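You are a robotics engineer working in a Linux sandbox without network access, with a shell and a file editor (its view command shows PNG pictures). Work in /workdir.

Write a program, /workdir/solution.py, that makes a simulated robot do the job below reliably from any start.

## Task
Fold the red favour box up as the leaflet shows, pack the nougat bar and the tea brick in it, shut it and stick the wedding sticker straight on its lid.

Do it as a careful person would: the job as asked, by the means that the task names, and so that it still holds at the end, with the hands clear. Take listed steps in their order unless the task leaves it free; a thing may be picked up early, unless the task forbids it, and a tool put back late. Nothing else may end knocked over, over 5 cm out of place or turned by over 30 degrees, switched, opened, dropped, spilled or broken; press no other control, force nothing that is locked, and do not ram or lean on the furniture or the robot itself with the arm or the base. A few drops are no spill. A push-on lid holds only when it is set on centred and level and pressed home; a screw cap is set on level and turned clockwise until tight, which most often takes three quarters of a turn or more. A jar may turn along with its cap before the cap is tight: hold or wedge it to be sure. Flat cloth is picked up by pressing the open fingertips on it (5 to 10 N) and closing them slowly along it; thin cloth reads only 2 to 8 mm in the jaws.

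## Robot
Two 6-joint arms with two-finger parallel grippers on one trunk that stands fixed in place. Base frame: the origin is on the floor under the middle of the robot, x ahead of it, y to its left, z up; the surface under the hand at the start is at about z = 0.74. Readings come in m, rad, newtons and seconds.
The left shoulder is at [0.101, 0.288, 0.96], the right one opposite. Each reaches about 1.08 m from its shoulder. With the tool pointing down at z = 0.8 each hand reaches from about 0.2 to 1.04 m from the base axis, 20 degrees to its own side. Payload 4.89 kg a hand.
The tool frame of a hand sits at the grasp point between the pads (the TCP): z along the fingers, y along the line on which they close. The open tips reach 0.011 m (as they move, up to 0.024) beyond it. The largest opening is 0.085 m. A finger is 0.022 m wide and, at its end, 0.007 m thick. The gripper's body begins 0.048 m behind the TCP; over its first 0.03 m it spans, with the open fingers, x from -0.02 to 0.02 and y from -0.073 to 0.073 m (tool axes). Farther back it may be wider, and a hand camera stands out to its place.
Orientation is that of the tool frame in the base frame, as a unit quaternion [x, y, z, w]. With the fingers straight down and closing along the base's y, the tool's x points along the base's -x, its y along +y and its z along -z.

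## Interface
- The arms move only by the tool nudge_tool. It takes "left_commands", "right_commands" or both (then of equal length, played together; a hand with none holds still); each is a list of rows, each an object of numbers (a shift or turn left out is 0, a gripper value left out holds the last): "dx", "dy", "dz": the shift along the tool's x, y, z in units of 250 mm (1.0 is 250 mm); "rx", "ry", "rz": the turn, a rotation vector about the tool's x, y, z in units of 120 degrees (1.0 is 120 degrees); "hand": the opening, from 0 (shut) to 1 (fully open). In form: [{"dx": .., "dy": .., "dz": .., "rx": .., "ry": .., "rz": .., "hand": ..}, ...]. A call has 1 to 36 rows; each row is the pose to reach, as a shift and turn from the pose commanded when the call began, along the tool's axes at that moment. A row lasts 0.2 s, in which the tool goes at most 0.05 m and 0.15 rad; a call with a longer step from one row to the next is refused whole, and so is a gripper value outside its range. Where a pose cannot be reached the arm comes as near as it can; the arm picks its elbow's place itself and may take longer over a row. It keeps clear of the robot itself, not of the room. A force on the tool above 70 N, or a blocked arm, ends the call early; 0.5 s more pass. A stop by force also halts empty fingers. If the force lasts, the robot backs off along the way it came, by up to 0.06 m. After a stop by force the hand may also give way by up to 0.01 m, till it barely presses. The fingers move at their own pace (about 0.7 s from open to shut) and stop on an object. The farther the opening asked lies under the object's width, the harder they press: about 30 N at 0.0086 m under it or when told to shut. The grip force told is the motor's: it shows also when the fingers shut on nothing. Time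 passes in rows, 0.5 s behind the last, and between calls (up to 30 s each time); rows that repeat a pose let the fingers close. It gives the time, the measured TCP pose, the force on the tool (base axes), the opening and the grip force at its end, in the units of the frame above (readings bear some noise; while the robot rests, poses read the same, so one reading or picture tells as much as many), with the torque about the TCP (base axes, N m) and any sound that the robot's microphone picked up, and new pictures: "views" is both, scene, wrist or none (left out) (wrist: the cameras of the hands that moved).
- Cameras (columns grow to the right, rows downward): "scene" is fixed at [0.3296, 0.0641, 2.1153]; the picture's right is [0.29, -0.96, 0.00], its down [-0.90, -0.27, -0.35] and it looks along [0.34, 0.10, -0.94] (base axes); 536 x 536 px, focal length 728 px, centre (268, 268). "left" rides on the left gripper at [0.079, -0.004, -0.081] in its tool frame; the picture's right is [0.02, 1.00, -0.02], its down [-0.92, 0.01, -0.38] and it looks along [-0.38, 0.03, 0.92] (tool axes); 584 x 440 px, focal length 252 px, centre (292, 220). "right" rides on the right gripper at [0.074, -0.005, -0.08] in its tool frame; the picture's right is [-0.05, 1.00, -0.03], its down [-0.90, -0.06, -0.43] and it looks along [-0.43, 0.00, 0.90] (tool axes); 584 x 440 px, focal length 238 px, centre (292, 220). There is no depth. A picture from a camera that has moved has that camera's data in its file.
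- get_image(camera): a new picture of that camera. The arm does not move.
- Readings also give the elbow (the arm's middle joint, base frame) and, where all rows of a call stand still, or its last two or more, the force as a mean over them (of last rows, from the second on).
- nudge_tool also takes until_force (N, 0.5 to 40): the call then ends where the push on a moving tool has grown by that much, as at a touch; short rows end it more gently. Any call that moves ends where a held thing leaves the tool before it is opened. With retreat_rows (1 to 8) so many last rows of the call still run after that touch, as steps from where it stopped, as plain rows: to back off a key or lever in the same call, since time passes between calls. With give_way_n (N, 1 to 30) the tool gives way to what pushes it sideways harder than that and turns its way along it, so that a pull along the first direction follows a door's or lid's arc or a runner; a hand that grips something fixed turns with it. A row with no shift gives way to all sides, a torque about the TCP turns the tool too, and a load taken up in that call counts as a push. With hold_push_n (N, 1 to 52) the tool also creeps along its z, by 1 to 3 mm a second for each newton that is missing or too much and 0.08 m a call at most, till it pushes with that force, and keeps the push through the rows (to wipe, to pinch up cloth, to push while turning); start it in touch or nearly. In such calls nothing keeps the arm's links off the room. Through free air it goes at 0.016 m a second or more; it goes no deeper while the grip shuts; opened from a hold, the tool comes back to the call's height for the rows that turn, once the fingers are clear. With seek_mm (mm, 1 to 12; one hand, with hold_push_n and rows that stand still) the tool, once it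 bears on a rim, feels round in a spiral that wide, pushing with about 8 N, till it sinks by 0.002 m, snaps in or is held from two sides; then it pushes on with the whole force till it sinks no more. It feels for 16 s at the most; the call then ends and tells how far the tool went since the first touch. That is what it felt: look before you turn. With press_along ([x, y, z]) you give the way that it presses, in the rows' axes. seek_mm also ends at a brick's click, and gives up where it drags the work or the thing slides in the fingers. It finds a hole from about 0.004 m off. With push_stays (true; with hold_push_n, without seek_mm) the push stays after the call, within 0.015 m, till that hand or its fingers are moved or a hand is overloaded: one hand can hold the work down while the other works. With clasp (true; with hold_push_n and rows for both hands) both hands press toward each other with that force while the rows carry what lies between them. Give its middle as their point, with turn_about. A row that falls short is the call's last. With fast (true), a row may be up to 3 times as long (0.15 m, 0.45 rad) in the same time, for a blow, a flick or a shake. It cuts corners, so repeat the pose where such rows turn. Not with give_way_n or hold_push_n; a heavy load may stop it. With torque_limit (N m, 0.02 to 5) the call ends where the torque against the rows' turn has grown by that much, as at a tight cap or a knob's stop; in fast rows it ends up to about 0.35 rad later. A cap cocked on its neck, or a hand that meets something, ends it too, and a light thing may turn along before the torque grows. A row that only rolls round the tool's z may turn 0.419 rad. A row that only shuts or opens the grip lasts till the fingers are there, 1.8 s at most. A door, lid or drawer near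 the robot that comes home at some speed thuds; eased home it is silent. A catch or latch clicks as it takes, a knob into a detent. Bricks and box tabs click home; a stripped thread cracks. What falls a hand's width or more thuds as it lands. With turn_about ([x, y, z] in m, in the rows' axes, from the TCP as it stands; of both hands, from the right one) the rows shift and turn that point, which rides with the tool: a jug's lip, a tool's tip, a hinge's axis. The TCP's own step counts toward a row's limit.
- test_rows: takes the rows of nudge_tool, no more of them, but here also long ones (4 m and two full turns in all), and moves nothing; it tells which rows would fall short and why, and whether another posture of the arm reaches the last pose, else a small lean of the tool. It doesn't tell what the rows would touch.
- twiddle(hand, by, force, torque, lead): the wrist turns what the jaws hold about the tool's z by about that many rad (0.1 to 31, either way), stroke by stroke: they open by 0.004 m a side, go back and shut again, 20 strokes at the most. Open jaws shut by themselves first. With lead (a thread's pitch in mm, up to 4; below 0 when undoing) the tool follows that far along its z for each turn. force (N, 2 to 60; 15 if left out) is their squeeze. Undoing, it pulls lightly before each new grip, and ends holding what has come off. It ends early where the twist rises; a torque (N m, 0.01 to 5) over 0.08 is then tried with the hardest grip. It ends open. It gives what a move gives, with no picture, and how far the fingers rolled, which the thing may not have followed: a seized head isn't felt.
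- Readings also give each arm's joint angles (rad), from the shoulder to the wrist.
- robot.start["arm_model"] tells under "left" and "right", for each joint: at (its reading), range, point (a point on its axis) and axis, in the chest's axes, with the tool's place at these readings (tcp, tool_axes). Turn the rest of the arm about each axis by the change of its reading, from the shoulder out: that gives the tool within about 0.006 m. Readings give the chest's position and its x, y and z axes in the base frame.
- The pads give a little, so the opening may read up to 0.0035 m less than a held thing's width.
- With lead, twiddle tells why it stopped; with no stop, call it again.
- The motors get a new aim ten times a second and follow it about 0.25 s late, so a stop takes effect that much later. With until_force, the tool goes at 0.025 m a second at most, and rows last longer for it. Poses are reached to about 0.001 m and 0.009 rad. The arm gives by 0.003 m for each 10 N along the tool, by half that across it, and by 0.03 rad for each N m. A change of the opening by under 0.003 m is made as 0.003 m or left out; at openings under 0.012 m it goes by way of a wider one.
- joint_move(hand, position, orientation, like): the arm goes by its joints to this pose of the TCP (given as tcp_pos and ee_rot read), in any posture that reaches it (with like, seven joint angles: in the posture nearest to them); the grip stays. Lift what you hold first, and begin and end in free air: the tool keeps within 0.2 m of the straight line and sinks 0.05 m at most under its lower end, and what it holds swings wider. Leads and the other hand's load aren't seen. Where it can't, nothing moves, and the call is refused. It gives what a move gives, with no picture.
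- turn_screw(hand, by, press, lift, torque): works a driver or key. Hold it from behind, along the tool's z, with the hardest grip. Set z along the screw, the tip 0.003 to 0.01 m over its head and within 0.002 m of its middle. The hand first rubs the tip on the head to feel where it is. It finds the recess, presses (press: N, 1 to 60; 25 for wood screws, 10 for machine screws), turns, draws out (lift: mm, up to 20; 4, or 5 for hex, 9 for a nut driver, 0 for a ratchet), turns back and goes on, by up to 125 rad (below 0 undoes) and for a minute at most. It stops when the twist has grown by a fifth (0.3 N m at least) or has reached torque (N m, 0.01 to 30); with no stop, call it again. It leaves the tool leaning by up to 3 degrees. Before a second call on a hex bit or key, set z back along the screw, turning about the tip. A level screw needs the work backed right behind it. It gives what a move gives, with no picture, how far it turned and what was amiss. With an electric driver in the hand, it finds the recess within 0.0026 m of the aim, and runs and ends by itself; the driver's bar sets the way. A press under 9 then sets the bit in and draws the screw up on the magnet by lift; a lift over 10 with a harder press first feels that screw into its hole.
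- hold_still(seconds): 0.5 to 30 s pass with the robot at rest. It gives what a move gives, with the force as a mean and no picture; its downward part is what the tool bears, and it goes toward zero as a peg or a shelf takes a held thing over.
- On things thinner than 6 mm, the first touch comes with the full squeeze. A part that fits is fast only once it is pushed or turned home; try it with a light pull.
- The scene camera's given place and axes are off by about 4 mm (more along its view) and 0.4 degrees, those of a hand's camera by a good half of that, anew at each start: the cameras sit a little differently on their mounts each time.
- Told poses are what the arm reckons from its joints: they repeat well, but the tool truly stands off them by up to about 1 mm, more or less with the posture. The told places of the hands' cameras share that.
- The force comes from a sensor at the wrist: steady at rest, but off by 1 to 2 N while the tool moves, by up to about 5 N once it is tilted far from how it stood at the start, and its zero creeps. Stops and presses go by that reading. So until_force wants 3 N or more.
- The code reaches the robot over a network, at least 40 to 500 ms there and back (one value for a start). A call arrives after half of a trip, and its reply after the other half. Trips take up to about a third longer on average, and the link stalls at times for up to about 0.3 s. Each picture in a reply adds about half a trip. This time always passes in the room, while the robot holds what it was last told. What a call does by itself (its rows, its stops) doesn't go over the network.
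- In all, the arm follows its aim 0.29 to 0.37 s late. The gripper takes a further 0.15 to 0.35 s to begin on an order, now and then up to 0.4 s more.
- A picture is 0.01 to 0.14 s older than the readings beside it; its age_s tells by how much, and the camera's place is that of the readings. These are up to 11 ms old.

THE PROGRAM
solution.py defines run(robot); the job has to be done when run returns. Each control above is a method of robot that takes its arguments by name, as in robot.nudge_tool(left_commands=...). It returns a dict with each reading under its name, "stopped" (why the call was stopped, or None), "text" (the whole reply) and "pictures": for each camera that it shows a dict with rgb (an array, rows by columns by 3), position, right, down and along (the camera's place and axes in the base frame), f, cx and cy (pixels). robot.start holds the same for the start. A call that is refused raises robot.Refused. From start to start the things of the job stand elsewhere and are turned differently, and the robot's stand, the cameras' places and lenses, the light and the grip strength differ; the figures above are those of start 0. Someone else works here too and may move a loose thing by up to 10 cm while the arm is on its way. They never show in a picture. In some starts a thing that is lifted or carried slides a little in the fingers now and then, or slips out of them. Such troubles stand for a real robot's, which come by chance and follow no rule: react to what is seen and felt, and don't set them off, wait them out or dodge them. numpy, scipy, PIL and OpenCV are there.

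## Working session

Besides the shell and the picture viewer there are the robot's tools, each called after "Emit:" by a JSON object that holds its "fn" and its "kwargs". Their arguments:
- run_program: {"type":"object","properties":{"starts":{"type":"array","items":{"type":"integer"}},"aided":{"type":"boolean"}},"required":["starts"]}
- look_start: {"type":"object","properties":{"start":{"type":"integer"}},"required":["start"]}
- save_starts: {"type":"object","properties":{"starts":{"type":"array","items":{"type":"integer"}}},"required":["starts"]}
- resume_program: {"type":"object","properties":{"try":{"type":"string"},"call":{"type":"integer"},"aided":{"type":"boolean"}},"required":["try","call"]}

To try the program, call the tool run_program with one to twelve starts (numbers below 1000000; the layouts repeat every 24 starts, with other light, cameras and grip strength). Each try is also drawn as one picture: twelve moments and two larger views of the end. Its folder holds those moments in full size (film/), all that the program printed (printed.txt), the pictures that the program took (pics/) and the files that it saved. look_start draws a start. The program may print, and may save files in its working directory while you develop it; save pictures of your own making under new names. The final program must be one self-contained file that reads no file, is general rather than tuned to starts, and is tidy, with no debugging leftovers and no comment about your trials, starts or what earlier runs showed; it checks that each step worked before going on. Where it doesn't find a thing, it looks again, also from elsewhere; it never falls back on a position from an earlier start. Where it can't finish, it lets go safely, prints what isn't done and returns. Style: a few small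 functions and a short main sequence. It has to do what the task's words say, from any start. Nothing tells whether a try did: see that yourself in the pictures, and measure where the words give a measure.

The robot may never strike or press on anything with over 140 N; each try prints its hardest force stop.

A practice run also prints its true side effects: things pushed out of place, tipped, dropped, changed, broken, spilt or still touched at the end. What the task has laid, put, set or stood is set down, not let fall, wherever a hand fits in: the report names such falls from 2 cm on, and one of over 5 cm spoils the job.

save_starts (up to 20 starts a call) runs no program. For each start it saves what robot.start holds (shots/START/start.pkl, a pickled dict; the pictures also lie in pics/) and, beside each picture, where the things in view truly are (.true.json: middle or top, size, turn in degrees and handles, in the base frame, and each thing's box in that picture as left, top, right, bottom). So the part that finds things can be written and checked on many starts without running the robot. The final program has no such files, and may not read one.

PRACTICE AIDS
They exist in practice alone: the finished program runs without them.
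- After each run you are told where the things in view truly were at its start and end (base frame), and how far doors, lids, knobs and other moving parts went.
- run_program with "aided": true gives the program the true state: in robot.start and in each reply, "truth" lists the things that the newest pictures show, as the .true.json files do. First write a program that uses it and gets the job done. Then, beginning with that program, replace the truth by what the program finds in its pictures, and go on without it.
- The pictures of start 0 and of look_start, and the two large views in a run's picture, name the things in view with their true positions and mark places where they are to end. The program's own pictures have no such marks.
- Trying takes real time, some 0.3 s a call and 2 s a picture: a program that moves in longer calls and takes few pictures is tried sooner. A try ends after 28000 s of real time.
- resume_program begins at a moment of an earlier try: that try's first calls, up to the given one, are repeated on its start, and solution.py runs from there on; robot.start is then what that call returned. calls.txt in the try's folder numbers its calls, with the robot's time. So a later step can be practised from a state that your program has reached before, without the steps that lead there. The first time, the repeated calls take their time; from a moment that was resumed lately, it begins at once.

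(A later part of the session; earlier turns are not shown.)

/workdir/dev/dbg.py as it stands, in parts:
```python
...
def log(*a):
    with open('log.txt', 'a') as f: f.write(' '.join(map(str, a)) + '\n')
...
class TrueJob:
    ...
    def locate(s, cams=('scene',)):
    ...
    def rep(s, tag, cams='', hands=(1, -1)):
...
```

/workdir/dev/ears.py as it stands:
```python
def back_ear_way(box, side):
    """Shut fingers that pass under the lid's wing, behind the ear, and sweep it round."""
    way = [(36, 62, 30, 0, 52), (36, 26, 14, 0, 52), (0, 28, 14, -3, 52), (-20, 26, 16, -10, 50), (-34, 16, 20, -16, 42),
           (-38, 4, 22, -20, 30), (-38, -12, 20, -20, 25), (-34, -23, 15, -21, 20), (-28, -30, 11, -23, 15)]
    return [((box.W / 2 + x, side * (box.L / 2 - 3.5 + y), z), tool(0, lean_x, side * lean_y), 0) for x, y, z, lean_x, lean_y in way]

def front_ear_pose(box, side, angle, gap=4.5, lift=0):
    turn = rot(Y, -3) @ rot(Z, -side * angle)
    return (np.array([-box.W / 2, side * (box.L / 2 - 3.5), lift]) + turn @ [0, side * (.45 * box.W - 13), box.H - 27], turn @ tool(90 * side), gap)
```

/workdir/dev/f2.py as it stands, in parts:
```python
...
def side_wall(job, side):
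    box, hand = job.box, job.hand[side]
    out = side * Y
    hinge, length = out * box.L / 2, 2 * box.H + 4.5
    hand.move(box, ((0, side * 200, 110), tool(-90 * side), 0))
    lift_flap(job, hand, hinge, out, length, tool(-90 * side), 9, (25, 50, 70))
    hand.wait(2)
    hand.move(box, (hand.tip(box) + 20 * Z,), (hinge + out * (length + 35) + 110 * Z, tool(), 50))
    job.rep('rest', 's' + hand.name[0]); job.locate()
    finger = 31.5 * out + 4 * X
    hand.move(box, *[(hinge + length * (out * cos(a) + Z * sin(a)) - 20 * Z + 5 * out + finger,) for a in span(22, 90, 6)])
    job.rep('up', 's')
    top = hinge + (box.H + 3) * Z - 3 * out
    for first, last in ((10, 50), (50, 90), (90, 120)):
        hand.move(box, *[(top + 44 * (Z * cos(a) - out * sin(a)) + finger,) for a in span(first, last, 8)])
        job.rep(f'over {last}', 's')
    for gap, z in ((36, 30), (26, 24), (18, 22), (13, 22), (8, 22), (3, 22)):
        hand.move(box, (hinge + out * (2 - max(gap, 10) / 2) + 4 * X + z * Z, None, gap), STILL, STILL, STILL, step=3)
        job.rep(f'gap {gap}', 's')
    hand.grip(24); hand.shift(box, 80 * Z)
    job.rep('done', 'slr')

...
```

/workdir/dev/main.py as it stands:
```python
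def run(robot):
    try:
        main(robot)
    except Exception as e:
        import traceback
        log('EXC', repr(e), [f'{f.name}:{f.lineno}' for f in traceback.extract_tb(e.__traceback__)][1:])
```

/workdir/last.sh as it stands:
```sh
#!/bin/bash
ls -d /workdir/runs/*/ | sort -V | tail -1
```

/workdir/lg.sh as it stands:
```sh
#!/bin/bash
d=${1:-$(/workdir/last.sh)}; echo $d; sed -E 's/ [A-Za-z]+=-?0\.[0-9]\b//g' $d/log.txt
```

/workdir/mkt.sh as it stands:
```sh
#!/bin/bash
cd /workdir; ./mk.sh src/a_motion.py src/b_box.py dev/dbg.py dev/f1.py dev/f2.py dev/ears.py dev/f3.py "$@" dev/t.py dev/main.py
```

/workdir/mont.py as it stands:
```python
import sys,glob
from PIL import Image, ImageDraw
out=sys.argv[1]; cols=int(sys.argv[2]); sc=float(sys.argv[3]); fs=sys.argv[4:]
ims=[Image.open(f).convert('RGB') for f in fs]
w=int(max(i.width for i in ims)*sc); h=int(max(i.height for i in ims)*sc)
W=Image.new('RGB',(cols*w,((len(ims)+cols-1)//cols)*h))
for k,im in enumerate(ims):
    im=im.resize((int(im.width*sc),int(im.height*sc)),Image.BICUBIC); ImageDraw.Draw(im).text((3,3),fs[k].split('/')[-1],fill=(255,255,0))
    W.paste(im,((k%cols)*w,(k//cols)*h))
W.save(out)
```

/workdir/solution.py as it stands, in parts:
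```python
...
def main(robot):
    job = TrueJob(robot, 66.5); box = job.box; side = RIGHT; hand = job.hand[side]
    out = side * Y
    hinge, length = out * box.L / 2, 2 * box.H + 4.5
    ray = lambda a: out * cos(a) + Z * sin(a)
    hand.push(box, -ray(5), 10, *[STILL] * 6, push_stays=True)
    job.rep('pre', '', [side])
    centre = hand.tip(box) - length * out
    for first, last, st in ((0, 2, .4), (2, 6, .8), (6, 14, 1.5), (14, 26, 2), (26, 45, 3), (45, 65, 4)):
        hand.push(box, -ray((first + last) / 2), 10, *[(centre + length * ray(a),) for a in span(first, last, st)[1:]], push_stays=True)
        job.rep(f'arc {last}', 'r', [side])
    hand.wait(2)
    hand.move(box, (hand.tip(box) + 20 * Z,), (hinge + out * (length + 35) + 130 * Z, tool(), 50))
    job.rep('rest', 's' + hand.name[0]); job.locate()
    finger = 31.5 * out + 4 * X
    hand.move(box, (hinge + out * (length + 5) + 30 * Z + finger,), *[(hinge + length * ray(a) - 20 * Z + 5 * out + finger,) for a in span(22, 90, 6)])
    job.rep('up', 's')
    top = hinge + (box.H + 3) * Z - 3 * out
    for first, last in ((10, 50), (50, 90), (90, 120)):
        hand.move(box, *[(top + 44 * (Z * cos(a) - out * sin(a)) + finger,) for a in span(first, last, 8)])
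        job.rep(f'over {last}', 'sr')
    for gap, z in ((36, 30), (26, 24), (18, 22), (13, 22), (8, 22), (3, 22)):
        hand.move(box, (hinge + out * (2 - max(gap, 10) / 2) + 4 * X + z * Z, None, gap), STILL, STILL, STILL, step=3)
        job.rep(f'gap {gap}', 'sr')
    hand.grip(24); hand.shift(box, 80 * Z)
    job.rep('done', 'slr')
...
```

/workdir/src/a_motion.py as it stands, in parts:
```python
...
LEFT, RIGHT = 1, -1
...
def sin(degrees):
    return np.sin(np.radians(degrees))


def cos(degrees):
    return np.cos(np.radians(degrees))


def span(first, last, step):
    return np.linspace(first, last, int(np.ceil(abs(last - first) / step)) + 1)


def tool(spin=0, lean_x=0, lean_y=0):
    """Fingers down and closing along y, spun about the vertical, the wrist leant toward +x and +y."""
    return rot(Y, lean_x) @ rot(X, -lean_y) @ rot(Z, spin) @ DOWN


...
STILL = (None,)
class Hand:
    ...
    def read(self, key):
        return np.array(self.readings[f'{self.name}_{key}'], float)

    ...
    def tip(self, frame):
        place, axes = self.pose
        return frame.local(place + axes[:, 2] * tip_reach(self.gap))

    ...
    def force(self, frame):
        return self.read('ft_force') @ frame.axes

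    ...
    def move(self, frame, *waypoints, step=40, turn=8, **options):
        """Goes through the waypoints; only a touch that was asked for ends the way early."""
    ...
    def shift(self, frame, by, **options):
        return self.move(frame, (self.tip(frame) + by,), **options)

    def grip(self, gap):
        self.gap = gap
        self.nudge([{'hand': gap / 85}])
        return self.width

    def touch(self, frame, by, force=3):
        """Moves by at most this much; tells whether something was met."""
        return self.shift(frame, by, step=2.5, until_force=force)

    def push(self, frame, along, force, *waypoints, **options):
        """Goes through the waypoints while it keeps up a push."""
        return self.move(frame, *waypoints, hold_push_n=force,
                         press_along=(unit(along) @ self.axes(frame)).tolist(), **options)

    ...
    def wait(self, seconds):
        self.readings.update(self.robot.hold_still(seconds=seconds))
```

```bash
cd /workdir && cat > dev/f4.py <<'E'
def roll_over(job, side):
    box, hand = job.box, job.hand[side]
    out = side * Y
    hinge = out * box.L / 2
    axes = tool(0, -5, 0)
    finger = 31.5 * out + 3 * X
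    hand.move(box, (hinge + out * 90 + 140 * Z + finger, axes, 50), (hinge + out * 90 + (box.H + 22) * Z + finger,))
    job.rep('rest', 's' + hand.name[0], [side])
    hand.move(box, (hinge + out * 30 + (box.H + 30) * Z + finger,), (hinge + (box.H + 36) * Z + finger,), step=10)
    job.rep('up', 's' + hand.name[0], [side])
    top = hinge + (box.H + 3) * Z - 3 * out
    for first, last in ((40, 60), (60, 90), (90, 120)):
        hand.move(box, *[(top + 42 * (Z * cos(a) - out * sin(a)) + finger,) for a in span(first, last, 8)])
        job.rep(f'over {last}', 's' + hand.name[0], [side])
    for gap, z in ((36, 30), (26, 24), (18, 22), (13, 22), (8, 22), (3, 22)):
        hand.move(box, (hinge + out * (2 - max(gap, 10) / 2) + 3 * X + z * Z, None, gap), STILL, STILL, STILL, step=3)
        job.rep(f'gap {gap}', 's' + hand.name[0], [side])
    hand.grip(24); hand.shift(box, 80 * Z)
    job.rep('done', 'slr')
E
cat > dev/t.py <<'E'
def main(robot):
    job = TrueJob(robot, 66.5); box = job.box; side = RIGHT; hand = job.hand[side]
    out = side * Y
    hinge, length = out * box.L / 2, box.H + 1
    ray = lambda a: out * cos(a) + Z * sin(a)
    hand.push(box, -ray(5), 13, *[STILL] * 6, push_stays=True)
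    centre = hand.tip(box) - length * out
    for first, last, st in ((0, 12, 1.5), (12, 32, 3), (32, 54, 4), (54, 74, 4)):
        hand.push(box, -ray((first + last) / 2), 13, *[(centre + length * ray(a),) for a in span(first, last, st)[1:]], push_stays=True)
        job.rep(f'arc {last}', 'r', [side])
    hand.wait(3)
    crease = hinge + out * (box.H + 2)
    hand.move(box, (hand.tip(box) + 20 * Z + 3 * out,), (crease + 45 * out + (box.H + 15) * Z, tool(), 70), STILL)
    job.rep('rest', 'sr', [side]); job.locate()
    hand.move(box, (crease + 45 * out + 16 * Z, tool(0, 0, side * 20)), (crease + 27 * out + 20 * Z,), (crease + (box.H - 20) * Z, tool()), step=10)
    hand.move(box, (None, None, 0), STILL, STILL)
    job.rep('pinched', 'sr', [side])
    centre = hand.tip(box) - box.H * out
    hand.move(box, *[(centre + box.H * ray(a),) for a in span(0, 86, 5)])
    job.rep('raised', 'sr', [side])
    hand.wait(3); hand.grip(50); hand.shift(box, 40 * Z + 20 * out)
    roll_over(job, side)
E
./mkt.sh dev/f4.py
```

```text
(no output)
```

Emit:
{"fn": "resume_program", "kwargs": {"try": "030_start7", "call": 153, "aided": true}}

```text
start 7: the program ran to its end; ended at 344 s after 68 calls; force stops 0; side effects: fav box is still touched; picture: runs/032_start7/film.png
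truly, at the start (base frame, m): red favour box middle [0.735, -0.068, 0.747], turned -97.0 degrees; nougat bar middle [0.741, 0.25, 0.756], turned -3.0 degrees; red favour box inside top [0.739, -0.068, 0.749], turned -97.0 degrees; tea brick middle [0.901, 0.233, 0.756], turned 99.0 degrees; wedding sticker middle [0.998, -0.313, 0.82], turned -71.0 degrees; red favour box left inner wall middle [0.76, 0.134, 0.747], turned to 0.0 degrees (shut 90.0, open 0.0); red favour box right inner wall middle [0.709, -0.269, 0.747], turned to 0.0 degrees (shut 90.0, open 0.0); red favour box left front ear middle [0.659, 0.062, 0.747], turned to -0.0 degrees (shut 90.0, open 0.0); red favour box left wall top middle [0.755, 0.098, 0.747], turned to 0.0 degrees (shut 90.0, open 0.0); red favour box right wall top middle [0.714, -0.233, 0.747], turned to 0.0 degrees (shut 90.0, open 0.0); red favour box right front ear middle [0.629, -0.174, 0.747], turned to -0.0 degrees (shut 90.0, open 0.0); red favour box left outer wall middle [0.751, 0.061, 0.747], turned to -0.0 degrees (shut 90.0, open 0.0); red favour box right outer wall middle [0.718, -0.196, 0.747], turned to -0.0 degrees (shut 90.0, open 0.0); red favour box right back ear middle [0.81, -0.197, 0.747], turned to 0.0 degrees (shut 90.0, open 0.0); red favour box left back ear middle [0.84, 0.039, 0.747], turned to 0.0 degrees (shut 90.0, open 0.0); red favour box front wall middle [0.643, -0.056, 0.747], turned to 0.0 degrees (shut 90.0, open 0.0)
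truly, at the end (base frame, m): red favour box middle [0.743, -0.068, 0.747], turned -97.0 degrees; nougat bar middle [0.741, 0.25, 0.756], turned -3.0 degrees; red favour box inside top [0.748, -0.069, 0.749], turned -97.0 degrees; tea brick middle [0.901, 0.233, 0.756], turned 99.0 degrees; wedding sticker middle [0.998, -0.313, 0.82], turned -71.0 degrees; red favour box front wall middle [0.681, -0.061, 0.78], turned to 84.5 degrees (shut 90.0, open 0.0); red favour box right inner wall middle [0.73, -0.176, 0.819], turned to 75.8 degrees (shut 90.0, open 0.0); red favour box left front ear middle [0.718, 0.031, 0.781], turned to 82.3 degrees (shut 90.0, open 0.0); red favour box right lid wing middle [0.807, -0.186, 0.871], turned to 1.4 degrees (shut 90.0, open 0.0); red favour box right wall top middle [0.727, -0.205, 0.803], turned to 29.3 degrees (shut 90.0, open 0.0); red favour box left back ear middle [0.792, 0.02, 0.783], turned to 89.1 degrees (shut 90.0, open 0.0); red favour box back wall middle [0.807, -0.076, 0.78], turned to 81.1 degrees (shut 90.0, open 0.0); red favour box right back ear middle [0.77, -0.166, 0.783], turned to 87.3 degrees (shut 90.0, open 0.0); red favour box right front ear middle [0.696, -0.159, 0.781], turned to 83.7 degrees (shut 90.0, open 0.0); red favour box left outer wall middle [0.758, 0.06, 0.747], turned to 0.1 degrees (shut 90.0, open 0.0); red favour box right outer wall middle [0.729, -0.184, 0.774], turned to 51.7 degrees (shut 90.0, open 0.0)
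truly, parts that move: red favour box left inner wall turns from 90 (shut) to 0 (open) degrees: 0 at the start, 0 to 0 on the way, 0 at the end; red favour box right inner wall turns from 90 (shut) to 0 (open) degrees: 0 at the start, 0 to 134.1 on the way, 75.8 at the end; red favour box left front ear turns from 90 (shut) to 0 (open) degrees: -0 at the start, -0 to 82.4 on the way, 82.3 at the end; red favour box left wall top turns from 90 (shut) to 0 (open) degrees: 0 at the start, -0.3 to 0 on the way, -0.3 at the end; red favour box right wall top turns from 90 (shut) to 0 (open) degrees: 0 at the start, -3.3 to 59.1 on the way, 29.3 at the end; red favour box right front ear turns from 90 (shut) to 0 (open) degrees: -0 at the start, -0 to 90.1 on the way, 83.7 at the end; red favour box left outer wall turns from 90 (shut) to 0 (open) degrees: -0 at the start, -0 to 0.1 on the way, 0.1 at the end; red favour box right outer wall turns from 90 (shut) to 0 (open) degrees: -0 at the start, -0 to 90.4 on the way, 51.7 at the end
```

```bash
cd /workdir && ./lg.sh
```

```text
/workdir/runs/032_start7/
#7 arc 12 r:-1,-244,12.8 f-2,-13,2 g0 B=80 F=86 Lbe=89 Lfe=82 Rbe=91 Rfe=84 Ri=6 Rt=5 box=0,0,0/0/0
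#9 arc 32 r:-1,-235,37.4 f2,-10,4 g0 Ri=19 Rt=14
#11 arc 54 r:-1,-217,55.7 f-2,-7,8 g0 Ri=46 Rt=11
#13 arc 74 r:-0,-195,64.6 f-0,-4,9 g0 Ri=73 Rt=5
#17 rest r:-0,-209,81.0 f-0,-0,0 g70 Ri=38 Rt=-1
#22 pinched r:0,-167,47.6 f-1,-6,2 g3 Ri=80 Ro=2 Rt=11
#25 raised r:0,-105,116.8 f0,-3,6 g3 Rfe=88 Ri=13 Ro=82 Rt=-3
#31 rest r:3,-218,87.8 f-0,-1,0 g50 Rfe=84 Ri=34 Ro=44 Rt=1
#34 up r:3,-128,102.7 f-1,-1,1 g50 F=84 Rfe=87 Ri=43 Ro=77 Rt=3
#37 over 60 r:3,-89,91.1 f-1,0,2 g51 Rfe=90 Ri=62 Ro=90 Rt=8
#40 over 90 r:3,-83,69.7 f-0,-2,3 g50 Ri=87 Rt=13
#43 over 120 r:3,-87,48.4 f-1,-0,2 g51 Ri=118
#46 gap 36 r:3,-80,29.1 f-1,1,1 g36 Ri=134 Rt=11
#50 gap 26 r:3,-85,24.0 f0,2,-1 g27 Ri=128 Rt=30
#54 gap 18 r:3,-88,22.0 f-1,1,1 g18 Ri=124 Rt=44
#57 gap 13 r:3,-91,20.9 f-1,4,-2 g14 Rt=52
#60 gap 8 r:3,-93,21.0 f-0,5,1 g9 Ri=121 Rt=58
#63 gap 3 r:3,-93,21.1 f0,6,1 g9 
#68 done l:-23,33,3.9 f-3,2,35 g0 r:3,-96,103.9 f-0,-0,-1 g24 Rbe=87 Rfe=84 Ri=76 Ro=52 Rt=29
```

```bash
cd /workdir && cat > dev/t.py <<'E'
def main(robot):
    job = TrueJob(robot, 66.5); box = job.box; side = RIGHT; hand = job.hand[side]
    hand.grip(14); hand.shift(box, 14 * Z)
    hand.grip(0)
    job.rep('pinched', 'sr', [side])
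    for k in range(6):
        hand.move(box, (hand.tip(box) - 4 * Z,), step=1.5, until_force=30)
        job.rep('down', 'sr', [side])
        if hand.force(box)[2] > 50: break
    hand.grip(24); hand.shift(box, 80 * Z)
    job.rep('done', 'slr')
E
./mkt.sh dev/f4.py
```

```text
(no output)
```

Emit:
{"fn": "resume_program", "kwargs": {"try": "032_start7", "call": 210, "aided": true}}

```text
start 7: the program ran to its end; ended at 354 s after 32 calls; force stops 0; side effects: fav box is still touched; picture: runs/033_start7/film.png
truly, at the start (base frame, m): red favour box middle [0.735, -0.068, 0.747], turned -97.0 degrees; nougat bar middle [0.741, 0.25, 0.756], turned -3.0 degrees; red favour box inside top [0.739, -0.068, 0.749], turned -97.0 degrees; tea brick middle [0.901, 0.233, 0.756], turned 99.0 degrees; wedding sticker middle [0.998, -0.313, 0.82], turned -71.0 degrees; red favour box left inner wall middle [0.76, 0.134, 0.747], turned to 0.0 degrees (shut 90.0, open 0.0); red favour box right inner wall middle [0.709, -0.269, 0.747], turned to 0.0 degrees (shut 90.0, open 0.0); red favour box left front ear middle [0.659, 0.062, 0.747], turned to -0.0 degrees (shut 90.0, open 0.0); red favour box left wall top middle [0.755, 0.098, 0.747], turned to 0.0 degrees (shut 90.0, open 0.0); red favour box right wall top middle [0.714, -0.233, 0.747], turned to 0.0 degrees (shut 90.0, open 0.0); red favour box right front ear middle [0.629, -0.174, 0.747], turned to -0.0 degrees (shut 90.0, open 0.0); red favour box left outer wall middle [0.751, 0.061, 0.747], turned to -0.0 degrees (shut 90.0, open 0.0); red favour box right outer wall middle [0.718, -0.196, 0.747], turned to -0.0 degrees (shut 90.0, open 0.0); red favour box right back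 ear middle [0.81, -0.197, 0.747], turned to 0.0 degrees (shut 90.0, open 0.0); red favour box left back ear middle [0.84, 0.039, 0.747], turned to 0.0 degrees (shut 90.0, open 0.0); red favour box front wall middle [0.643, -0.056, 0.747], turned to 0.0 degrees (shut 90.0, open 0.0)
truly, at the end (base frame, m): red favour box middle [0.743, -0.068, 0.747], turned -97.0 degrees; nougat bar middle [0.741, 0.25, 0.756], turned -3.0 degrees; red favour box inside top [0.748, -0.069, 0.749], turned -97.0 degrees; tea brick middle [0.901, 0.233, 0.756], turned 99.0 degrees; wedding sticker middle [0.998, -0.313, 0.82], turned -71.0 degrees; red favour box right inner wall middle [0.731, -0.174, 0.818], turned to 75.9 degrees (shut 90.0, open 0.0); red favour box front wall middle [0.681, -0.061, 0.78], turned to 84.6 degrees (shut 90.0, open 0.0); red favour box left front ear middle [0.718, 0.032, 0.781], turned to 82.4 degrees (shut 90.0, open 0.0); red favour box right wall top middle [0.727, -0.205, 0.803], turned to 33.0 degrees (shut 90.0, open 0.0); red favour box right lid wing middle [0.807, -0.186, 0.871], turned to 1.4 degrees (shut 90.0, open 0.0); red favour box left back ear middle [0.792, 0.02, 0.783], turned to 89.1 degrees (shut 90.0, open 0.0); red favour box right back ear middle [0.771, -0.165, 0.783], turned to 88.1 degrees (shut 90.0, open 0.0); red favour box right front ear middle [0.696, -0.159, 0.781], turned to 83.7 degrees (shut 90.0, open 0.0); red favour box right outer wall middle [0.73, -0.184, 0.774], turned to 51.8 degrees (shut 90.0, open 0.0); red favour box back wall middle [0.807, -0.075, 0.78], turned to 81.2 degrees (shut 90.0, open 0.0); red favour box left outer wall middle [0.758, 0.061, 0.747], turned to 0.1 degrees (shut 90.0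, open 0.0)
truly, parts that move: red favour box left inner wall turns from 90 (shut) to 0 (open) degrees: 0 at the start, 0 to 0 on the way, 0 at the end; red favour box right inner wall turns from 90 (shut) to 0 (open) degrees: 0 at the start, 0 to 134.1 on the way, 75.9 at the end; red favour box left front ear turns from 90 (shut) to 0 (open) degrees: -0 at the start, -0 to 82.4 on the way, 82.4 at the end; red favour box left wall top turns from 90 (shut) to 0 (open) degrees: 0 at the start, -0.3 to 0 on the way, -0.3 at the end; red favour box right wall top turns from 90 (shut) to 0 (open) degrees: 0 at the start, -3.3 to 61.3 on the way, 33 at the end; red favour box right front ear turns from 90 (shut) to 0 (open) degrees: -0 at the start, -0 to 90.1 on the way, 83.7 at the end; red favour box left outer wall turns from 90 (shut) to 0 (open) degrees: -0 at the start, -0 to 0.1 on the way, 0.1 at the end; red favour box right outer wall turns from 90 (shut) to 0 (open) degrees: -0 at the start, -0 to 90.4 on the way, 51.8 at the end
```

```bash
cd /workdir && ./lg.sh
```

```text
/workdir/runs/033_start7/
#9 pinched r:3,-93,34.9 f-2,-1,-1 g9 B=81 F=84 Lbe=89 Lfe=82 Rfe=90 Ri=122 Ro=90 Rt=57 box=0,0,0/0/0
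#12 down r:3,-93,34.8 f-4,-1,3 g9 
#15 down r:3,-93,34.8 f-6,-2,12 g9 Ri=120 Rt=59
#18 down r:3,-93,34.7 f-9,-3,20 g9 
#21 down r:3,-93,34.6 f-11,-4,28 g9 
#24 down r:4,-93,34.4 f-13,-5,35 g9 Ri=119 Rt=61
#27 down r:4,-93,31.7 f-10,-6,37 g9 
#32 done l:-23,33,3.9 f-3,3,35 g0 r:4,-93,92.6 f-0,-0,0 g24 Rbe=88 Rfe=84 Ri=76 Ro=52 Rt=33
```

```bash
cd /workdir && cat > dev/f4.py <<'E'
def crease_rim(job, side):
    box, hand = job.box, job.hand[side]
    at = lambda out, up: np.array([-6, side * (box.L / 2 + out + 11), box.H + up])
    hand.move(box, (at(95, 70), tool(-90 * side, -12), 0), (at(95, 10),))
    job.rep('rest', 's' + hand.name[0], [side])
    hand.move(box, (at(50, 0),), (at(20, 16),), (at(-4, 22),), step=10)
    job.rep('up', 's' + hand.name[0], [side])
    hand.move(box, (at(-14, 14),), step=5)
    job.rep('over', 's' + hand.name[0], [side])
    hand.push(box, -Z, 35, *[STILL] * 5, push_stays=True)
    job.rep('pressed', 's' + hand.name[0], [side])
    hand.push(box, -Z, 35, (hand.tip(box) - side * 10 * Y,), *[STILL] * 15, step=1.5, push_stays=True)
    job.rep('dragged', 's' + hand.name[0], [side])
    hand.move(box, (at(-15, 10),), (at(0, 20),), (at(60, 20),), (at(70, 50),), step=10)

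def roll_over(job, side):
    box, hand = job.box, job.hand[side]
    def at(angle, radius, lean, gap):
        axes = tool(0, -7, side * lean)
        return (np.array([3, side * (box.L / 2 + radius * cos(angle) + 2), 1.5 + radius * sin(angle)]) - side * axes[:, 1] * max(gap, 11) / 2, axes, gap)
    r = box.H - 12
    hand.move(box, at(40, r + 60, 40, 30), at(36, r, 45, 30))
    job.rep('rest', 's' + hand.name[0], [side])
    for way in ((60, r, 45, 30), (75, r, 42, 30), (89, r, 38, 30), (89, r, 18, 50), (90, r - 8, 0, 46), (90, 34, 0, 34), (90, 26, 0, 22), (90, 22, 0, 14), (90, 22, 0, 11), (90, 22, 0, 6)):
        hand.move(box, at(*way), STILL, STILL, step=5, turn=4)
        job.rep(str(way), 's' + hand.name[0], [side])
    hand.grip(24); hand.shift(box, 80 * Z)
    job.rep('done', 'slr')
E
cat > dev/t.py <<'E'
def main(robot):
    job = TrueJob(robot, 66.5); box = job.box; side = RIGHT; hand = job.hand[side]
    crease_rim(job, side); roll_over(job, side)
E
./mkt.sh dev/f4.py; sed -n 178,184p runs/032_start7/calls.txt
```

```text
178 306.3 s get_image
179 309.9 s hold_still
180 312.3 s nudge_tool
181 313.4 s nudge_tool
182 315.1 s nudge_tool
183 315.2 s get_image
184 315.2 s get_image
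```

Emit:
{"fn": "resume_program", "kwargs": {"try": "032_start7", "call": 181, "aided": true}}

```text
start 7: the program ran to its end; ended at 362 s after 58 calls; force stops 0; side effects: fav box is still touched; fav box right inner is still touched; picture: runs/034_start7/film.png
truly, at the start (base frame, m): red favour box middle [0.735, -0.068, 0.747], turned -97.0 degrees; nougat bar middle [0.741, 0.25, 0.756], turned -3.0 degrees; red favour box inside top [0.739, -0.068, 0.749], turned -97.0 degrees; tea brick middle [0.901, 0.233, 0.756], turned 99.0 degrees; wedding sticker middle [0.998, -0.313, 0.82], turned -71.0 degrees; red favour box left inner wall middle [0.76, 0.134, 0.747], turned to 0.0 degrees (shut 90.0, open 0.0); red favour box right inner wall middle [0.709, -0.269, 0.747], turned to 0.0 degrees (shut 90.0, open 0.0); red favour box left front ear middle [0.659, 0.062, 0.747], turned to -0.0 degrees (shut 90.0, open 0.0); red favour box left wall top middle [0.755, 0.098, 0.747], turned to 0.0 degrees (shut 90.0, open 0.0); red favour box right wall top middle [0.714, -0.233, 0.747], turned to 0.0 degrees (shut 90.0, open 0.0); red favour box right front ear middle [0.629, -0.174, 0.747], turned to -0.0 degrees (shut 90.0, open 0.0); red favour box left outer wall middle [0.751, 0.061, 0.747], turned to -0.0 degrees (shut 90.0, open 0.0); red favour box right outer wall middle [0.718, -0.196, 0.747], turned to -0.0 degrees (shut 90.0, open 0.0); red favour box right back ear middle [0.81, -0.197, 0.747], turned to 0.0 degrees (shut 90.0, open 0.0); red favour box left back ear middle [0.84, 0.039, 0.747], turned to 0.0 degrees (shut 90.0, open 0.0); red favour box front wall middle [0.643, -0.056, 0.747], turned to 0.0 degrees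 (shut 90.0, open 0.0)
truly, at the end (base frame, m): red favour box middle [0.743, -0.069, 0.747], turned -97.0 degrees; nougat bar middle [0.741, 0.25, 0.756], turned -3.0 degrees; red favour box inside top [0.748, -0.069, 0.749], turned -97.0 degrees; tea brick middle [0.901, 0.233, 0.756], turned 99.0 degrees; wedding sticker middle [0.998, -0.313, 0.82], turned -71.0 degrees; red favour box right inner wall middle [0.731, -0.172, 0.822], turned to 46.1 degrees (shut 90.0, open 0.0); red favour box front wall middle [0.682, -0.061, 0.78], turned to 85.5 degrees (shut 90.0, open 0.0); red favour box left front ear middle [0.718, 0.031, 0.781], turned to 82.3 degrees (shut 90.0, open 0.0); red favour box right wall top middle [0.727, -0.202, 0.804], turned to 55.0 degrees (shut 90.0, open 0.0); red favour box right lid wing middle [0.797, -0.185, 0.872], turned to 1.4 degrees (shut 90.0, open 0.0); red favour box left back ear middle [0.789, 0.02, 0.781], turned to 89.1 degrees (shut 90.0, open 0.0); red favour box right front ear middle [0.696, -0.159, 0.781], turned to 83.7 degrees (shut 90.0, open 0.0); red favour box right back ear middle [0.767, -0.165, 0.781], turned to 88.8 degrees (shut 90.0, open 0.0); red favour box right outer wall middle [0.73, -0.184, 0.774], turned to 53.5 degrees (shut 90.0, open 0.0); red favour box back wall middle [0.804, -0.076, 0.781], turned to 85.9 degrees (shut 90.0, open 0.0); red favour box left outer wall middle [0.758, 0.06, 0.747], turned to 0.1 degrees (shut 90.0, open 0.0)
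truly, parts that move: red favour box left inner wall turns from 90 (shut) to 0 (open) degrees: 0 at the start, 0 to 0 on the way, 0 at the end; red favour box right inner wall turns from 90 (shut) to 0 (open) degrees: 0 at the start, 0 to 80.8 on the way, 46.1 at the end; red favour box left front ear turns from 90 (shut) to 0 (open) degrees: -0 at the start, -0 to 82.4 on the way, 82.3 at the end; red favour box left wall top turns from 90 (shut) to 0 (open) degrees: 0 at the start, -0.3 to 0 on the way, -0.3 at the end; red favour box right wall top turns from 90 (shut) to 0 (open) degrees: 0 at the start, -3.3 to 95.5 on the way, 55 at the end; red favour box right front ear turns from 90 (shut) to 0 (open) degrees: -0 at the start, -0 to 123.6 on the way, 83.7 at the end; red favour box left outer wall turns from 90 (shut) to 0 (open) degrees: -0 at the start, -0 to 0.1 on the way, 0.1 at the end; red favour box right outer wall turns from 90 (shut) to 0 (open) degrees: -0 at the start, -0 to 91.8 on the way, 53.5 at the end
```

```bash
cd /workdir && ./lg.sh
```

```text
/workdir/runs/034_start7/
#7 rest r:-6,-202,76.1 f-0,-1,0 g0 B=80 F=85 Lbe=89 Lfe=82 Rbe=91 Rfe=84 Ri=34 Ro=44 box=0,0,0/0/0
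#10 up r:-6,-103,88.9 f-0,-1,1 g0 Rfe=89 Ri=40 Ro=86 Rt=2
#13 over r:-6,-92,82.6 f-1,-1,3 g0 Ri=61 Ro=90 Rt=7
#16 pressed r:-5,-92,71.2 f-4,-2,25 g0 Ri=26 Ro=83 Rt=77
#19 dragged r:-5,-82,69.7 f-7,-2,35 g0 B=84 Rbe=116 Rfe=107 Ri=6 Ro=92 Rt=86
#23 rest r:3,-134,50.0 f2,-8,17 g31 Rbe=95 Rfe=90 Ri=27 Ro=48 Rt=89
#26 (60, 54.5, 45, 30) r:2,-113,57.2 f5,-6,13 g31 Rbe=127 Rfe=124 Ro=67 Rt=84
#29 (75, 54.5, 42, 30) r:1,-99,60.3 f4,-2,5 g30 B=86 Rbe=122 Rfe=88 Ri=34 Ro=79 Rt=74
#32 (89, 54.5, 38, 30) r:2,-88,64.2 f2,-2,2 g30 Rbe=91 Ro=86 Rt=60
#35 (89, 54.5, 18, 50) r:1,-75,63.6 f0,-2,1 g51 Ri=36
#38 (90, 46.5, 0, 46) r:4,-75,48.7 f0,-2,2 g47 Ri=49 Ro=89 Rt=73
#41 (90, 34, 0, 34) r:3,-81,35.2 f-3,-1,1 g32 Rfe=90 Ri=60 Rt=86
#44 (90, 26, 0, 22) r:3,-87,29.7 f-1,-1,4 g22 Ri=67 Rt=96
#47 (90, 22, 0, 14) r:4,-88,28.7 f-3,3,14 g20 Rbe=89 Ri=74 Rt=90
#50 (90, 22, 0, 11) r:4,-88,28.8 f-0,13,22 g20 Ri=78 Rt=88
#53 (90, 22, 0, 6) r:4,-88,28.8 f-1,24,33 g20 
#58 done l:-23,33,4.1 f-3,2,34 g0 r:2,-96,90.9 f-1,-1,0 g24 Rfe=84 Ri=46 Ro=54 Rt=55 box=0,-1,0/0/0
```

```bash
cd /workdir && cat > dev/f4.py <<'E'
def crease_rim(job, side):
    box, hand = job.box, job.hand[side]
    at = lambda out, up: np.array([-6, side * (box.L / 2 + out + 11), box.H + up])
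    hand.move(box, (at(95, 70), tool(-90 * side, -12), 0), (at(95, 10),))
    hand.move(box, (at(50, 0),), (at(20, 16),), (at(-4, 22),), (at(-14, 14),), step=10)
    job.rep('over', 's' + hand.name[0], [side])
    hand.move(box, (at(-16, 8),), (at(-19, 0),), step=2, until_force=25)
    hand.wait(2)
    job.rep('pressed', 's' + hand.name[0], [side])
    hand.move(box, (at(-15, 10),), (at(0, 20),), (at(60, 20),), step=10)

def roll_over(job, side):
    box, hand = job.box, job.hand[side]
    def at(angle, radius, lean, gap, back=0):
        axes = tool(0, -7, side * lean)
        return (np.array([3, side * (box.L / 2 + radius * cos(angle) + 2), 1.5 + radius * sin(angle)]) - side * axes[:, 1] * max(gap, 11) / 2 - back * axes[:, 2], axes, gap)
    r = box.H - 14
    hand.move(box, at(42, r, 45, 55, 50), STILL)
    job.rep('rest', 's' + hand.name[0], [side])
    for way in ((42, r, 45, 55), (60, r, 45, 55), (75, r, 38, 54), (89, r, 25, 52), (90, r - 3, 0, 52), (90, box.H - 30, 0, 48), (90, 22, 0, 36), (90, 23, 0, 20), (90, 25, 0, 6)):
        hand.move(box, at(*way), STILL, STILL, step=5, turn=4)
        job.rep(str(way), 's' + hand.name[0], [side])
    hand.grip(24); hand.shift(box, 80 * Z)
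    job.rep('done', 'slr')
E
./mkt.sh dev/f4.py
```

```text
(no output)
```

Emit:
{"fn": "resume_program", "kwargs": {"try": "032_start7", "call": 181, "aided": true}}

```text
start 7: the program ran to its end; ended at 358 s after 48 calls; force stops 0; side effects: fav box is still touched; picture: runs/035_start7/film.png
truly, at the start (base frame, m): red favour box middle [0.735, -0.068, 0.747], turned -97.0 degrees; nougat bar middle [0.741, 0.25, 0.756], turned -3.0 degrees; red favour box inside top [0.739, -0.068, 0.749], turned -97.0 degrees; tea brick middle [0.901, 0.233, 0.756], turned 99.0 degrees; wedding sticker middle [0.998, -0.313, 0.82], turned -71.0 degrees; red favour box left inner wall middle [0.76, 0.134, 0.747], turned to 0.0 degrees (shut 90.0, open 0.0); red favour box right inner wall middle [0.709, -0.269, 0.747], turned to 0.0 degrees (shut 90.0, open 0.0); red favour box left front ear middle [0.659, 0.062, 0.747], turned to -0.0 degrees (shut 90.0, open 0.0); red favour box left wall top middle [0.755, 0.098, 0.747], turned to 0.0 degrees (shut 90.0, open 0.0); red favour box right wall top middle [0.714, -0.233, 0.747], turned to 0.0 degrees (shut 90.0, open 0.0); red favour box right front ear middle [0.629, -0.174, 0.747], turned to -0.0 degrees (shut 90.0, open 0.0); red favour box left outer wall middle [0.751, 0.061, 0.747], turned to -0.0 degrees (shut 90.0, open 0.0); red favour box right outer wall middle [0.718, -0.196, 0.747], turned to -0.0 degrees (shut 90.0, open 0.0); red favour box right back ear middle [0.81, -0.197, 0.747], turned to 0.0 degrees (shut 90.0, open 0.0); red favour box left back ear middle [0.84, 0.039, 0.747], turned to 0.0 degrees (shut 90.0, open 0.0); red favour box front wall middle [0.643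, -0.056, 0.747], turned to 0.0 degrees (shut 90.0, open 0.0)
truly, at the end (base frame, m): red favour box middle [0.743, -0.068, 0.747], turned -97.0 degrees; nougat bar middle [0.741, 0.25, 0.756], turned -3.0 degrees; red favour box inside top [0.748, -0.069, 0.749], turned -97.0 degrees; tea brick middle [0.901, 0.233, 0.756], turned 99.0 degrees; wedding sticker middle [0.998, -0.313, 0.82], turned -71.0 degrees; red favour box front wall middle [0.681, -0.061, 0.78], turned to 83.7 degrees (shut 90.0, open 0.0); red favour box right inner wall middle [0.73, -0.179, 0.823], turned to 69.9 degrees (shut 90.0, open 0.0); red favour box left front ear middle [0.717, 0.032, 0.782], turned to 82.3 degrees (shut 90.0, open 0.0); red favour box right lid wing middle [0.808, -0.186, 0.871], turned to 1.4 degrees (shut 90.0, open 0.0); red favour box right wall top middle [0.727, -0.206, 0.803], turned to 27.1 degrees (shut 90.0, open 0.0); red favour box left back ear middle [0.792, 0.02, 0.783], turned to 89.1 degrees (shut 90.0, open 0.0); red favour box back wall middle [0.807, -0.076, 0.78], turned to 80.6 degrees (shut 90.0, open 0.0); red favour box right front ear middle [0.695, -0.159, 0.782], turned to 83.7 degrees (shut 90.0, open 0.0); red favour box left outer wall middle [0.758, 0.061, 0.747], turned to 0.1 degrees (shut 90.0, open 0.0); red favour box right back ear middle [0.771, -0.165, 0.783], turned to 88.1 degrees (shut 90.0, open 0.0); red favour box right outer wall middle [0.73, -0.184, 0.773], turned to 51.2 degrees (shut 90.0, open 0.0)
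truly, parts that move: red favour box left inner wall turns from 90 (shut) to 0 (open) degrees: 0 at the start, 0 to 0 on the way, 0 at the end; red favour box right inner wall turns from 90 (shut) to 0 (open) degrees: 0 at the start, 0 to 123.9 on the way, 69.9 at the end; red favour box left front ear turns from 90 (shut) to 0 (open) degrees: -0 at the start, -0 to 82.4 on the way, 82.3 at the end; red favour box left wall top turns from 90 (shut) to 0 (open) degrees: 0 at the start, -0.3 to 0 on the way, -0.3 at the end; red favour box right wall top turns from 90 (shut) to 0 (open) degrees: 0 at the start, 0 to 58.2 on the way, 27.1 at the end; red favour box right front ear turns from 90 (shut) to 0 (open) degrees: -0 at the start, -0 to 105.7 on the way, 83.7 at the end; red favour box left outer wall turns from 90 (shut) to 0 (open) degrees: -0 at the start, -0 to 0.1 on the way, 0.1 at the end; red favour box right outer wall turns from 90 (shut) to 0 (open) degrees: -0 at the start, -0 to 91.6 on the way, 51.2 at the end
```

```bash
cd /workdir && ./lg.sh
```

```text
/workdir/runs/035_start7/
#8 over r:-6,-93,82.3 f-1,-3,3 g0 B=80 F=84 Lbe=89 Lfe=82 Rbe=91 Rfe=90 Ri=57 Ro=90 Rt=8 box=0,0,0/0/0
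#12 pressed r:-6,-87,74.0 f-3,-1,17 g0 Rbe=95 Rfe=98 Ri=52 Rt=44
#16 rest r:-4,-153,90.8 f3,-1,2 g55 Rbe=91 Rfe=84 Ri=38 Ro=51 Rt=21
#19 (42, 52.5, 45, 55) r:1,-118,56.3 f-0,-2,6 g55 Ri=69 Ro=59 Rt=36
#22 (60, 52.5, 45, 55) r:1,-105,65.5 f2,-2,3 g55 Rfe=86 Ri=57 Ro=72 Rt=31
#25 (75, 52.5, 38, 54) r:1,-90,69.9 f2,-2,2 g55 Rfe=88 Ri=51 Ro=83 Rt=28
#28 (89, 52.5, 25, 52) r:1,-75,64.0 f2,-1,3 g52 Rfe=90 Ri=59 Ro=90 Rt=32
#31 (90, 49.5, 0, 52) r:3,-73,51.2 f-1,-1,1 g52 Ri=77 Rt=41
#34 (90, 36.5, 0, 48) r:3,-74,38.5 f-1,-0,1 g50 Ri=87 Rt=44
#37 (90, 22, 0, 36) r:3,-80,22.7 f-0,0,1 g36 Rbe=89 Ri=109
#40 (90, 23, 0, 20) r:3,-87,24.2 f-0,2,-1 g20 Ri=124 Rt=41
#43 (90, 25, 0, 6) r:3,-93,24.8 f0,3,0 g9 Ri=121 Rt=58
#48 done l:-23,33,3.9 f-3,2,35 g0 r:2,-94,107.0 f-0,-1,0 g24 Rfe=84 Ri=70 Ro=51 Rt=27
```

```bash
cd /workdir && python3 - <<'E'
s=open('dev/f4.py').read()
s=s.replace("""    hand.move(box, (at(-16, 8),), (at(-19, 0),), step=2, until_force=25)
    hand.wait(2)
""","""    hand.push(box, -Z, 32, *[STILL] * 5, push_stays=True)
    hand.push(box, -Z, 32, (hand.tip(box) - side * 7 * Y,), *[STILL] * 12, step=1.5, push_stays=True)
""")
open('dev/f4.py','w').write(s)
E
./mkt.sh dev/f4.py
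```

```text
(no output)
```

Emit:
{"fn": "resume_program", "kwargs": {"try": "032_start7", "call": 181, "aided": true}}

```text
start 7: the program ran to its end; ended at 358 s after 48 calls; force stops 0; side effects: fav box is still touched; picture: runs/036_start7/film.png
truly, at the start (base frame, m): red favour box middle [0.735, -0.068, 0.747], turned -97.0 degrees; nougat bar middle [0.741, 0.25, 0.756], turned -3.0 degrees; red favour box inside top [0.739, -0.068, 0.749], turned -97.0 degrees; tea brick middle [0.901, 0.233, 0.756], turned 99.0 degrees; wedding sticker middle [0.998, -0.313, 0.82], turned -71.0 degrees; red favour box left inner wall middle [0.76, 0.134, 0.747], turned to 0.0 degrees (shut 90.0, open 0.0); red favour box right inner wall middle [0.709, -0.269, 0.747], turned to 0.0 degrees (shut 90.0, open 0.0); red favour box left front ear middle [0.659, 0.062, 0.747], turned to -0.0 degrees (shut 90.0, open 0.0); red favour box left wall top middle [0.755, 0.098, 0.747], turned to 0.0 degrees (shut 90.0, open 0.0); red favour box right wall top middle [0.714, -0.233, 0.747], turned to 0.0 degrees (shut 90.0, open 0.0); red favour box right front ear middle [0.629, -0.174, 0.747], turned to -0.0 degrees (shut 90.0, open 0.0); red favour box left outer wall middle [0.751, 0.061, 0.747], turned to -0.0 degrees (shut 90.0, open 0.0); red favour box right outer wall middle [0.718, -0.196, 0.747], turned to -0.0 degrees (shut 90.0, open 0.0); red favour box right back ear middle [0.81, -0.197, 0.747], turned to 0.0 degrees (shut 90.0, open 0.0); red favour box left back ear middle [0.84, 0.039, 0.747], turned to 0.0 degrees (shut 90.0, open 0.0); red favour box front wall middle [0.643, -0.056, 0.747], turned to 0.0 degrees (shut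 90.0, open 0.0)
truly, at the end (base frame, m): red favour box middle [0.743, -0.068, 0.747], turned -97.0 degrees; nougat bar middle [0.741, 0.25, 0.756], turned -3.0 degrees; red favour box inside top [0.748, -0.069, 0.749], turned -97.0 degrees; tea brick middle [0.901, 0.233, 0.756], turned 99.0 degrees; wedding sticker middle [0.998, -0.313, 0.82], turned -71.0 degrees; red favour box front wall middle [0.681, -0.061, 0.78], turned to 83.8 degrees (shut 90.0, open 0.0); red favour box right wall top middle [0.732, -0.16, 0.815], turned to 70.6 degrees (shut 90.0, open 0.0); red favour box left front ear middle [0.717, 0.031, 0.782], turned to 82.3 degrees (shut 90.0, open 0.0); red favour box right lid wing middle [0.805, -0.186, 0.871], turned to 1.4 degrees (shut 90.0, open 0.0); red favour box left back ear middle [0.791, 0.02, 0.782], turned to 89.1 degrees (shut 90.0, open 0.0); red favour box right inner wall middle [0.733, -0.157, 0.783], turned to 108.5 degrees (shut 90.0, open 0.0); red favour box right outer wall middle [0.732, -0.164, 0.781], turned to 89.8 degrees (shut 90.0, open 0.0); red favour box back wall middle [0.807, -0.076, 0.781], turned to 82.4 degrees (shut 90.0, open 0.0); red favour box right back ear middle [0.77, -0.165, 0.782], turned to 89.5 degrees (shut 90.0, open 0.0); red favour box right front ear middle [0.696, -0.156, 0.782], turned to 89.5 degrees (shut 90.0, open 0.0); red favour box left outer wall middle [0.758, 0.061, 0.747], turned to 0.1 degrees (shut 90.0, open 0.0)
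truly, parts that move: red favour box left inner wall turns from 90 (shut) to 0 (open) degrees: 0 at the start, 0 to 0 on the way, 0 at the end; red favour box right inner wall turns from 90 (shut) to 0 (open) degrees: 0 at the start, 0 to 109.7 on the way, 108.5 at the end; red favour box left front ear turns from 90 (shut) to 0 (open) degrees: -0 at the start, -0 to 82.4 on the way, 82.3 at the end; red favour box left wall top turns from 90 (shut) to 0 (open) degrees: 0 at the start, -0.3 to 0 on the way, -0.3 at the end; red favour box right wall top turns from 90 (shut) to 0 (open) degrees: 0 at the start, 0 to 84.6 on the way, 70.6 at the end; red favour box right front ear turns from 90 (shut) to 0 (open) degrees: -0 at the start, -0 to 90.8 on the way, 89.5 at the end; red favour box left outer wall turns from 90 (shut) to 0 (open) degrees: -0 at the start, -0 to 0.1 on the way, 0.1 at the end; red favour box right outer wall turns from 90 (shut) to 0 (open) degrees: -0 at the start, -0 to 90.4 on the way, 89.8 at the end
```

```bash
cd /workdir && ./lg.sh
```

```text
/workdir/runs/036_start7/
#8 over r:-7,-94,82.8 f-2,-1,4 g0 B=80 F=84 Lbe=89 Lfe=82 Rbe=91 Rfe=90 Ri=57 Ro=90 Rt=7 box=0,0,0/0/0
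#12 pressed r:-6,-85,69.7 f-8,0,33 g0 B=83 Rbe=110 Ri=9 Rt=85
#16 rest r:-4,-153,90.8 f2,-1,2 g55 Rbe=84 Rfe=84 Ri=34 Ro=49 Rt=47
#19 (42, 52.5, 45, 55) r:1,-118,56.0 f2,-2,4 g55 Ri=46 Ro=52 Rt=62
#22 (60, 52.5, 45, 55) r:1,-105,65.8 f2,-2,2 g55 Ri=42 Ro=60 Rt=56
#25 (75, 52.5, 38, 54) r:1,-90,68.7 f1,-3,1 g55 Rfe=86 Ri=38 Ro=73 Rt=52
#28 (89, 52.5, 25, 52) r:1,-76,65.2 f1,-2,1 g52 Rbe=89 Rfe=89 Ro=87
#31 (90, 49.5, 0, 52) r:3,-72,50.5 f-1,-1,1 g52 Ri=50 Ro=90 Rt=67
#34 (90, 36.5, 0, 48) r:3,-74,38.5 f-0,-0,2 g48 Rbe=90 Ri=56 Rt=74
#37 (90, 22, 0, 36) r:3,-80,23.2 f-1,0,1 g36 Ri=72 Rt=79
#40 (90, 23, 0, 20) r:3,-88,25.0 f-0,0,2 g21 Ri=87
#43 (90, 25, 0, 6) r:3,-93,25.9 f-2,-1,1 g9 Ri=110 Rt=70
#48 done l:-23,33,3.9 f-2,2,35 g0 r:4,-92,106.0 f-1,-0,-0 g24 
```

```bash
cd /workdir && ls runs/036_start7/pics | tail -8; python3 mont.py v/m.png 2 1.1 $(ls runs/036_start7/pics/*.png | tail -4)
```

```text
266_right.json
266_right.png
269_scene.json
269_scene.png
270_left.json
270_left.png
271_right.json
271_right.png
```

View /workdir/v/m.png

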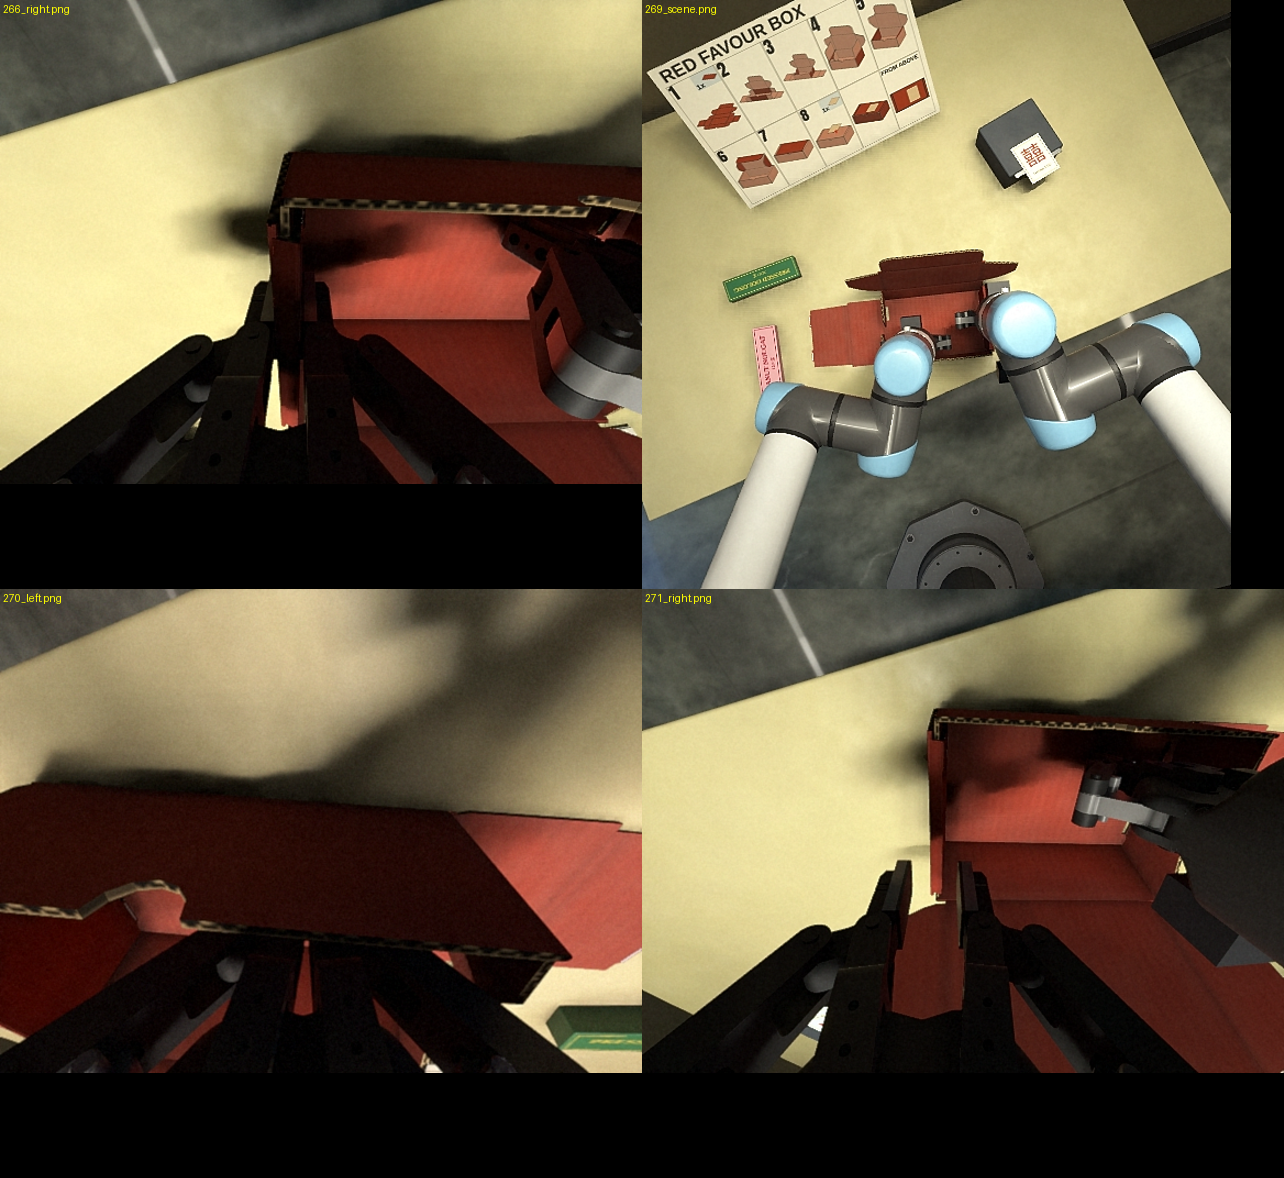

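```bash
cd /workdir && cat > dev/t.py <<'E'
def main(robot):
    job = TrueJob(robot, 66.5); box = job.box; side = RIGHT; hand = job.hand[side]
    hand.move(box, ((3, -92.5, 26.5), None, 6), STILL, STILL, step=5)
    log([k for k in job.readings if not k.startswith(('left','right'))]); log([l[:150] for l in job.readings['text'].split('\n') if not l.startswith(('left','right','chest'))])
    job.rep('shut', 'sr', [side])
    hand.grip(24); hand.shift(box, 65 * Z)
    hand.move(box, ((-6, side * (box.L / 2 - 3), box.H + 15), tool(-90 * side, -12), 0))
    hand.touch(box, -20 * Z)
    for f in (15, 30, 50):
        hand.push(box, -Z, f, *[STILL] * 12, push_stays=True)
        job.rep(f'press {f}', 'sr', [side])
    hand.shift(box, 30 * Z); job.rep('off', 'sr', [side])
    hand.move(box, ((-box.W / 2 - 40, side * (box.L / 2 - 10), box.H + 25), tool(0, 0, side * 20)), ((-box.W / 2 - 40, side * (box.L / 2 - 10), box.H - 12),))
    hand.touch(box, 30 * X, 6); job.rep('front', 'sr', [side])
    hand.shift(box, -30 * X); job.rep('front off', 'sr', [side])
E
./mkt.sh dev/f4.py
```

```text
(no output)
```

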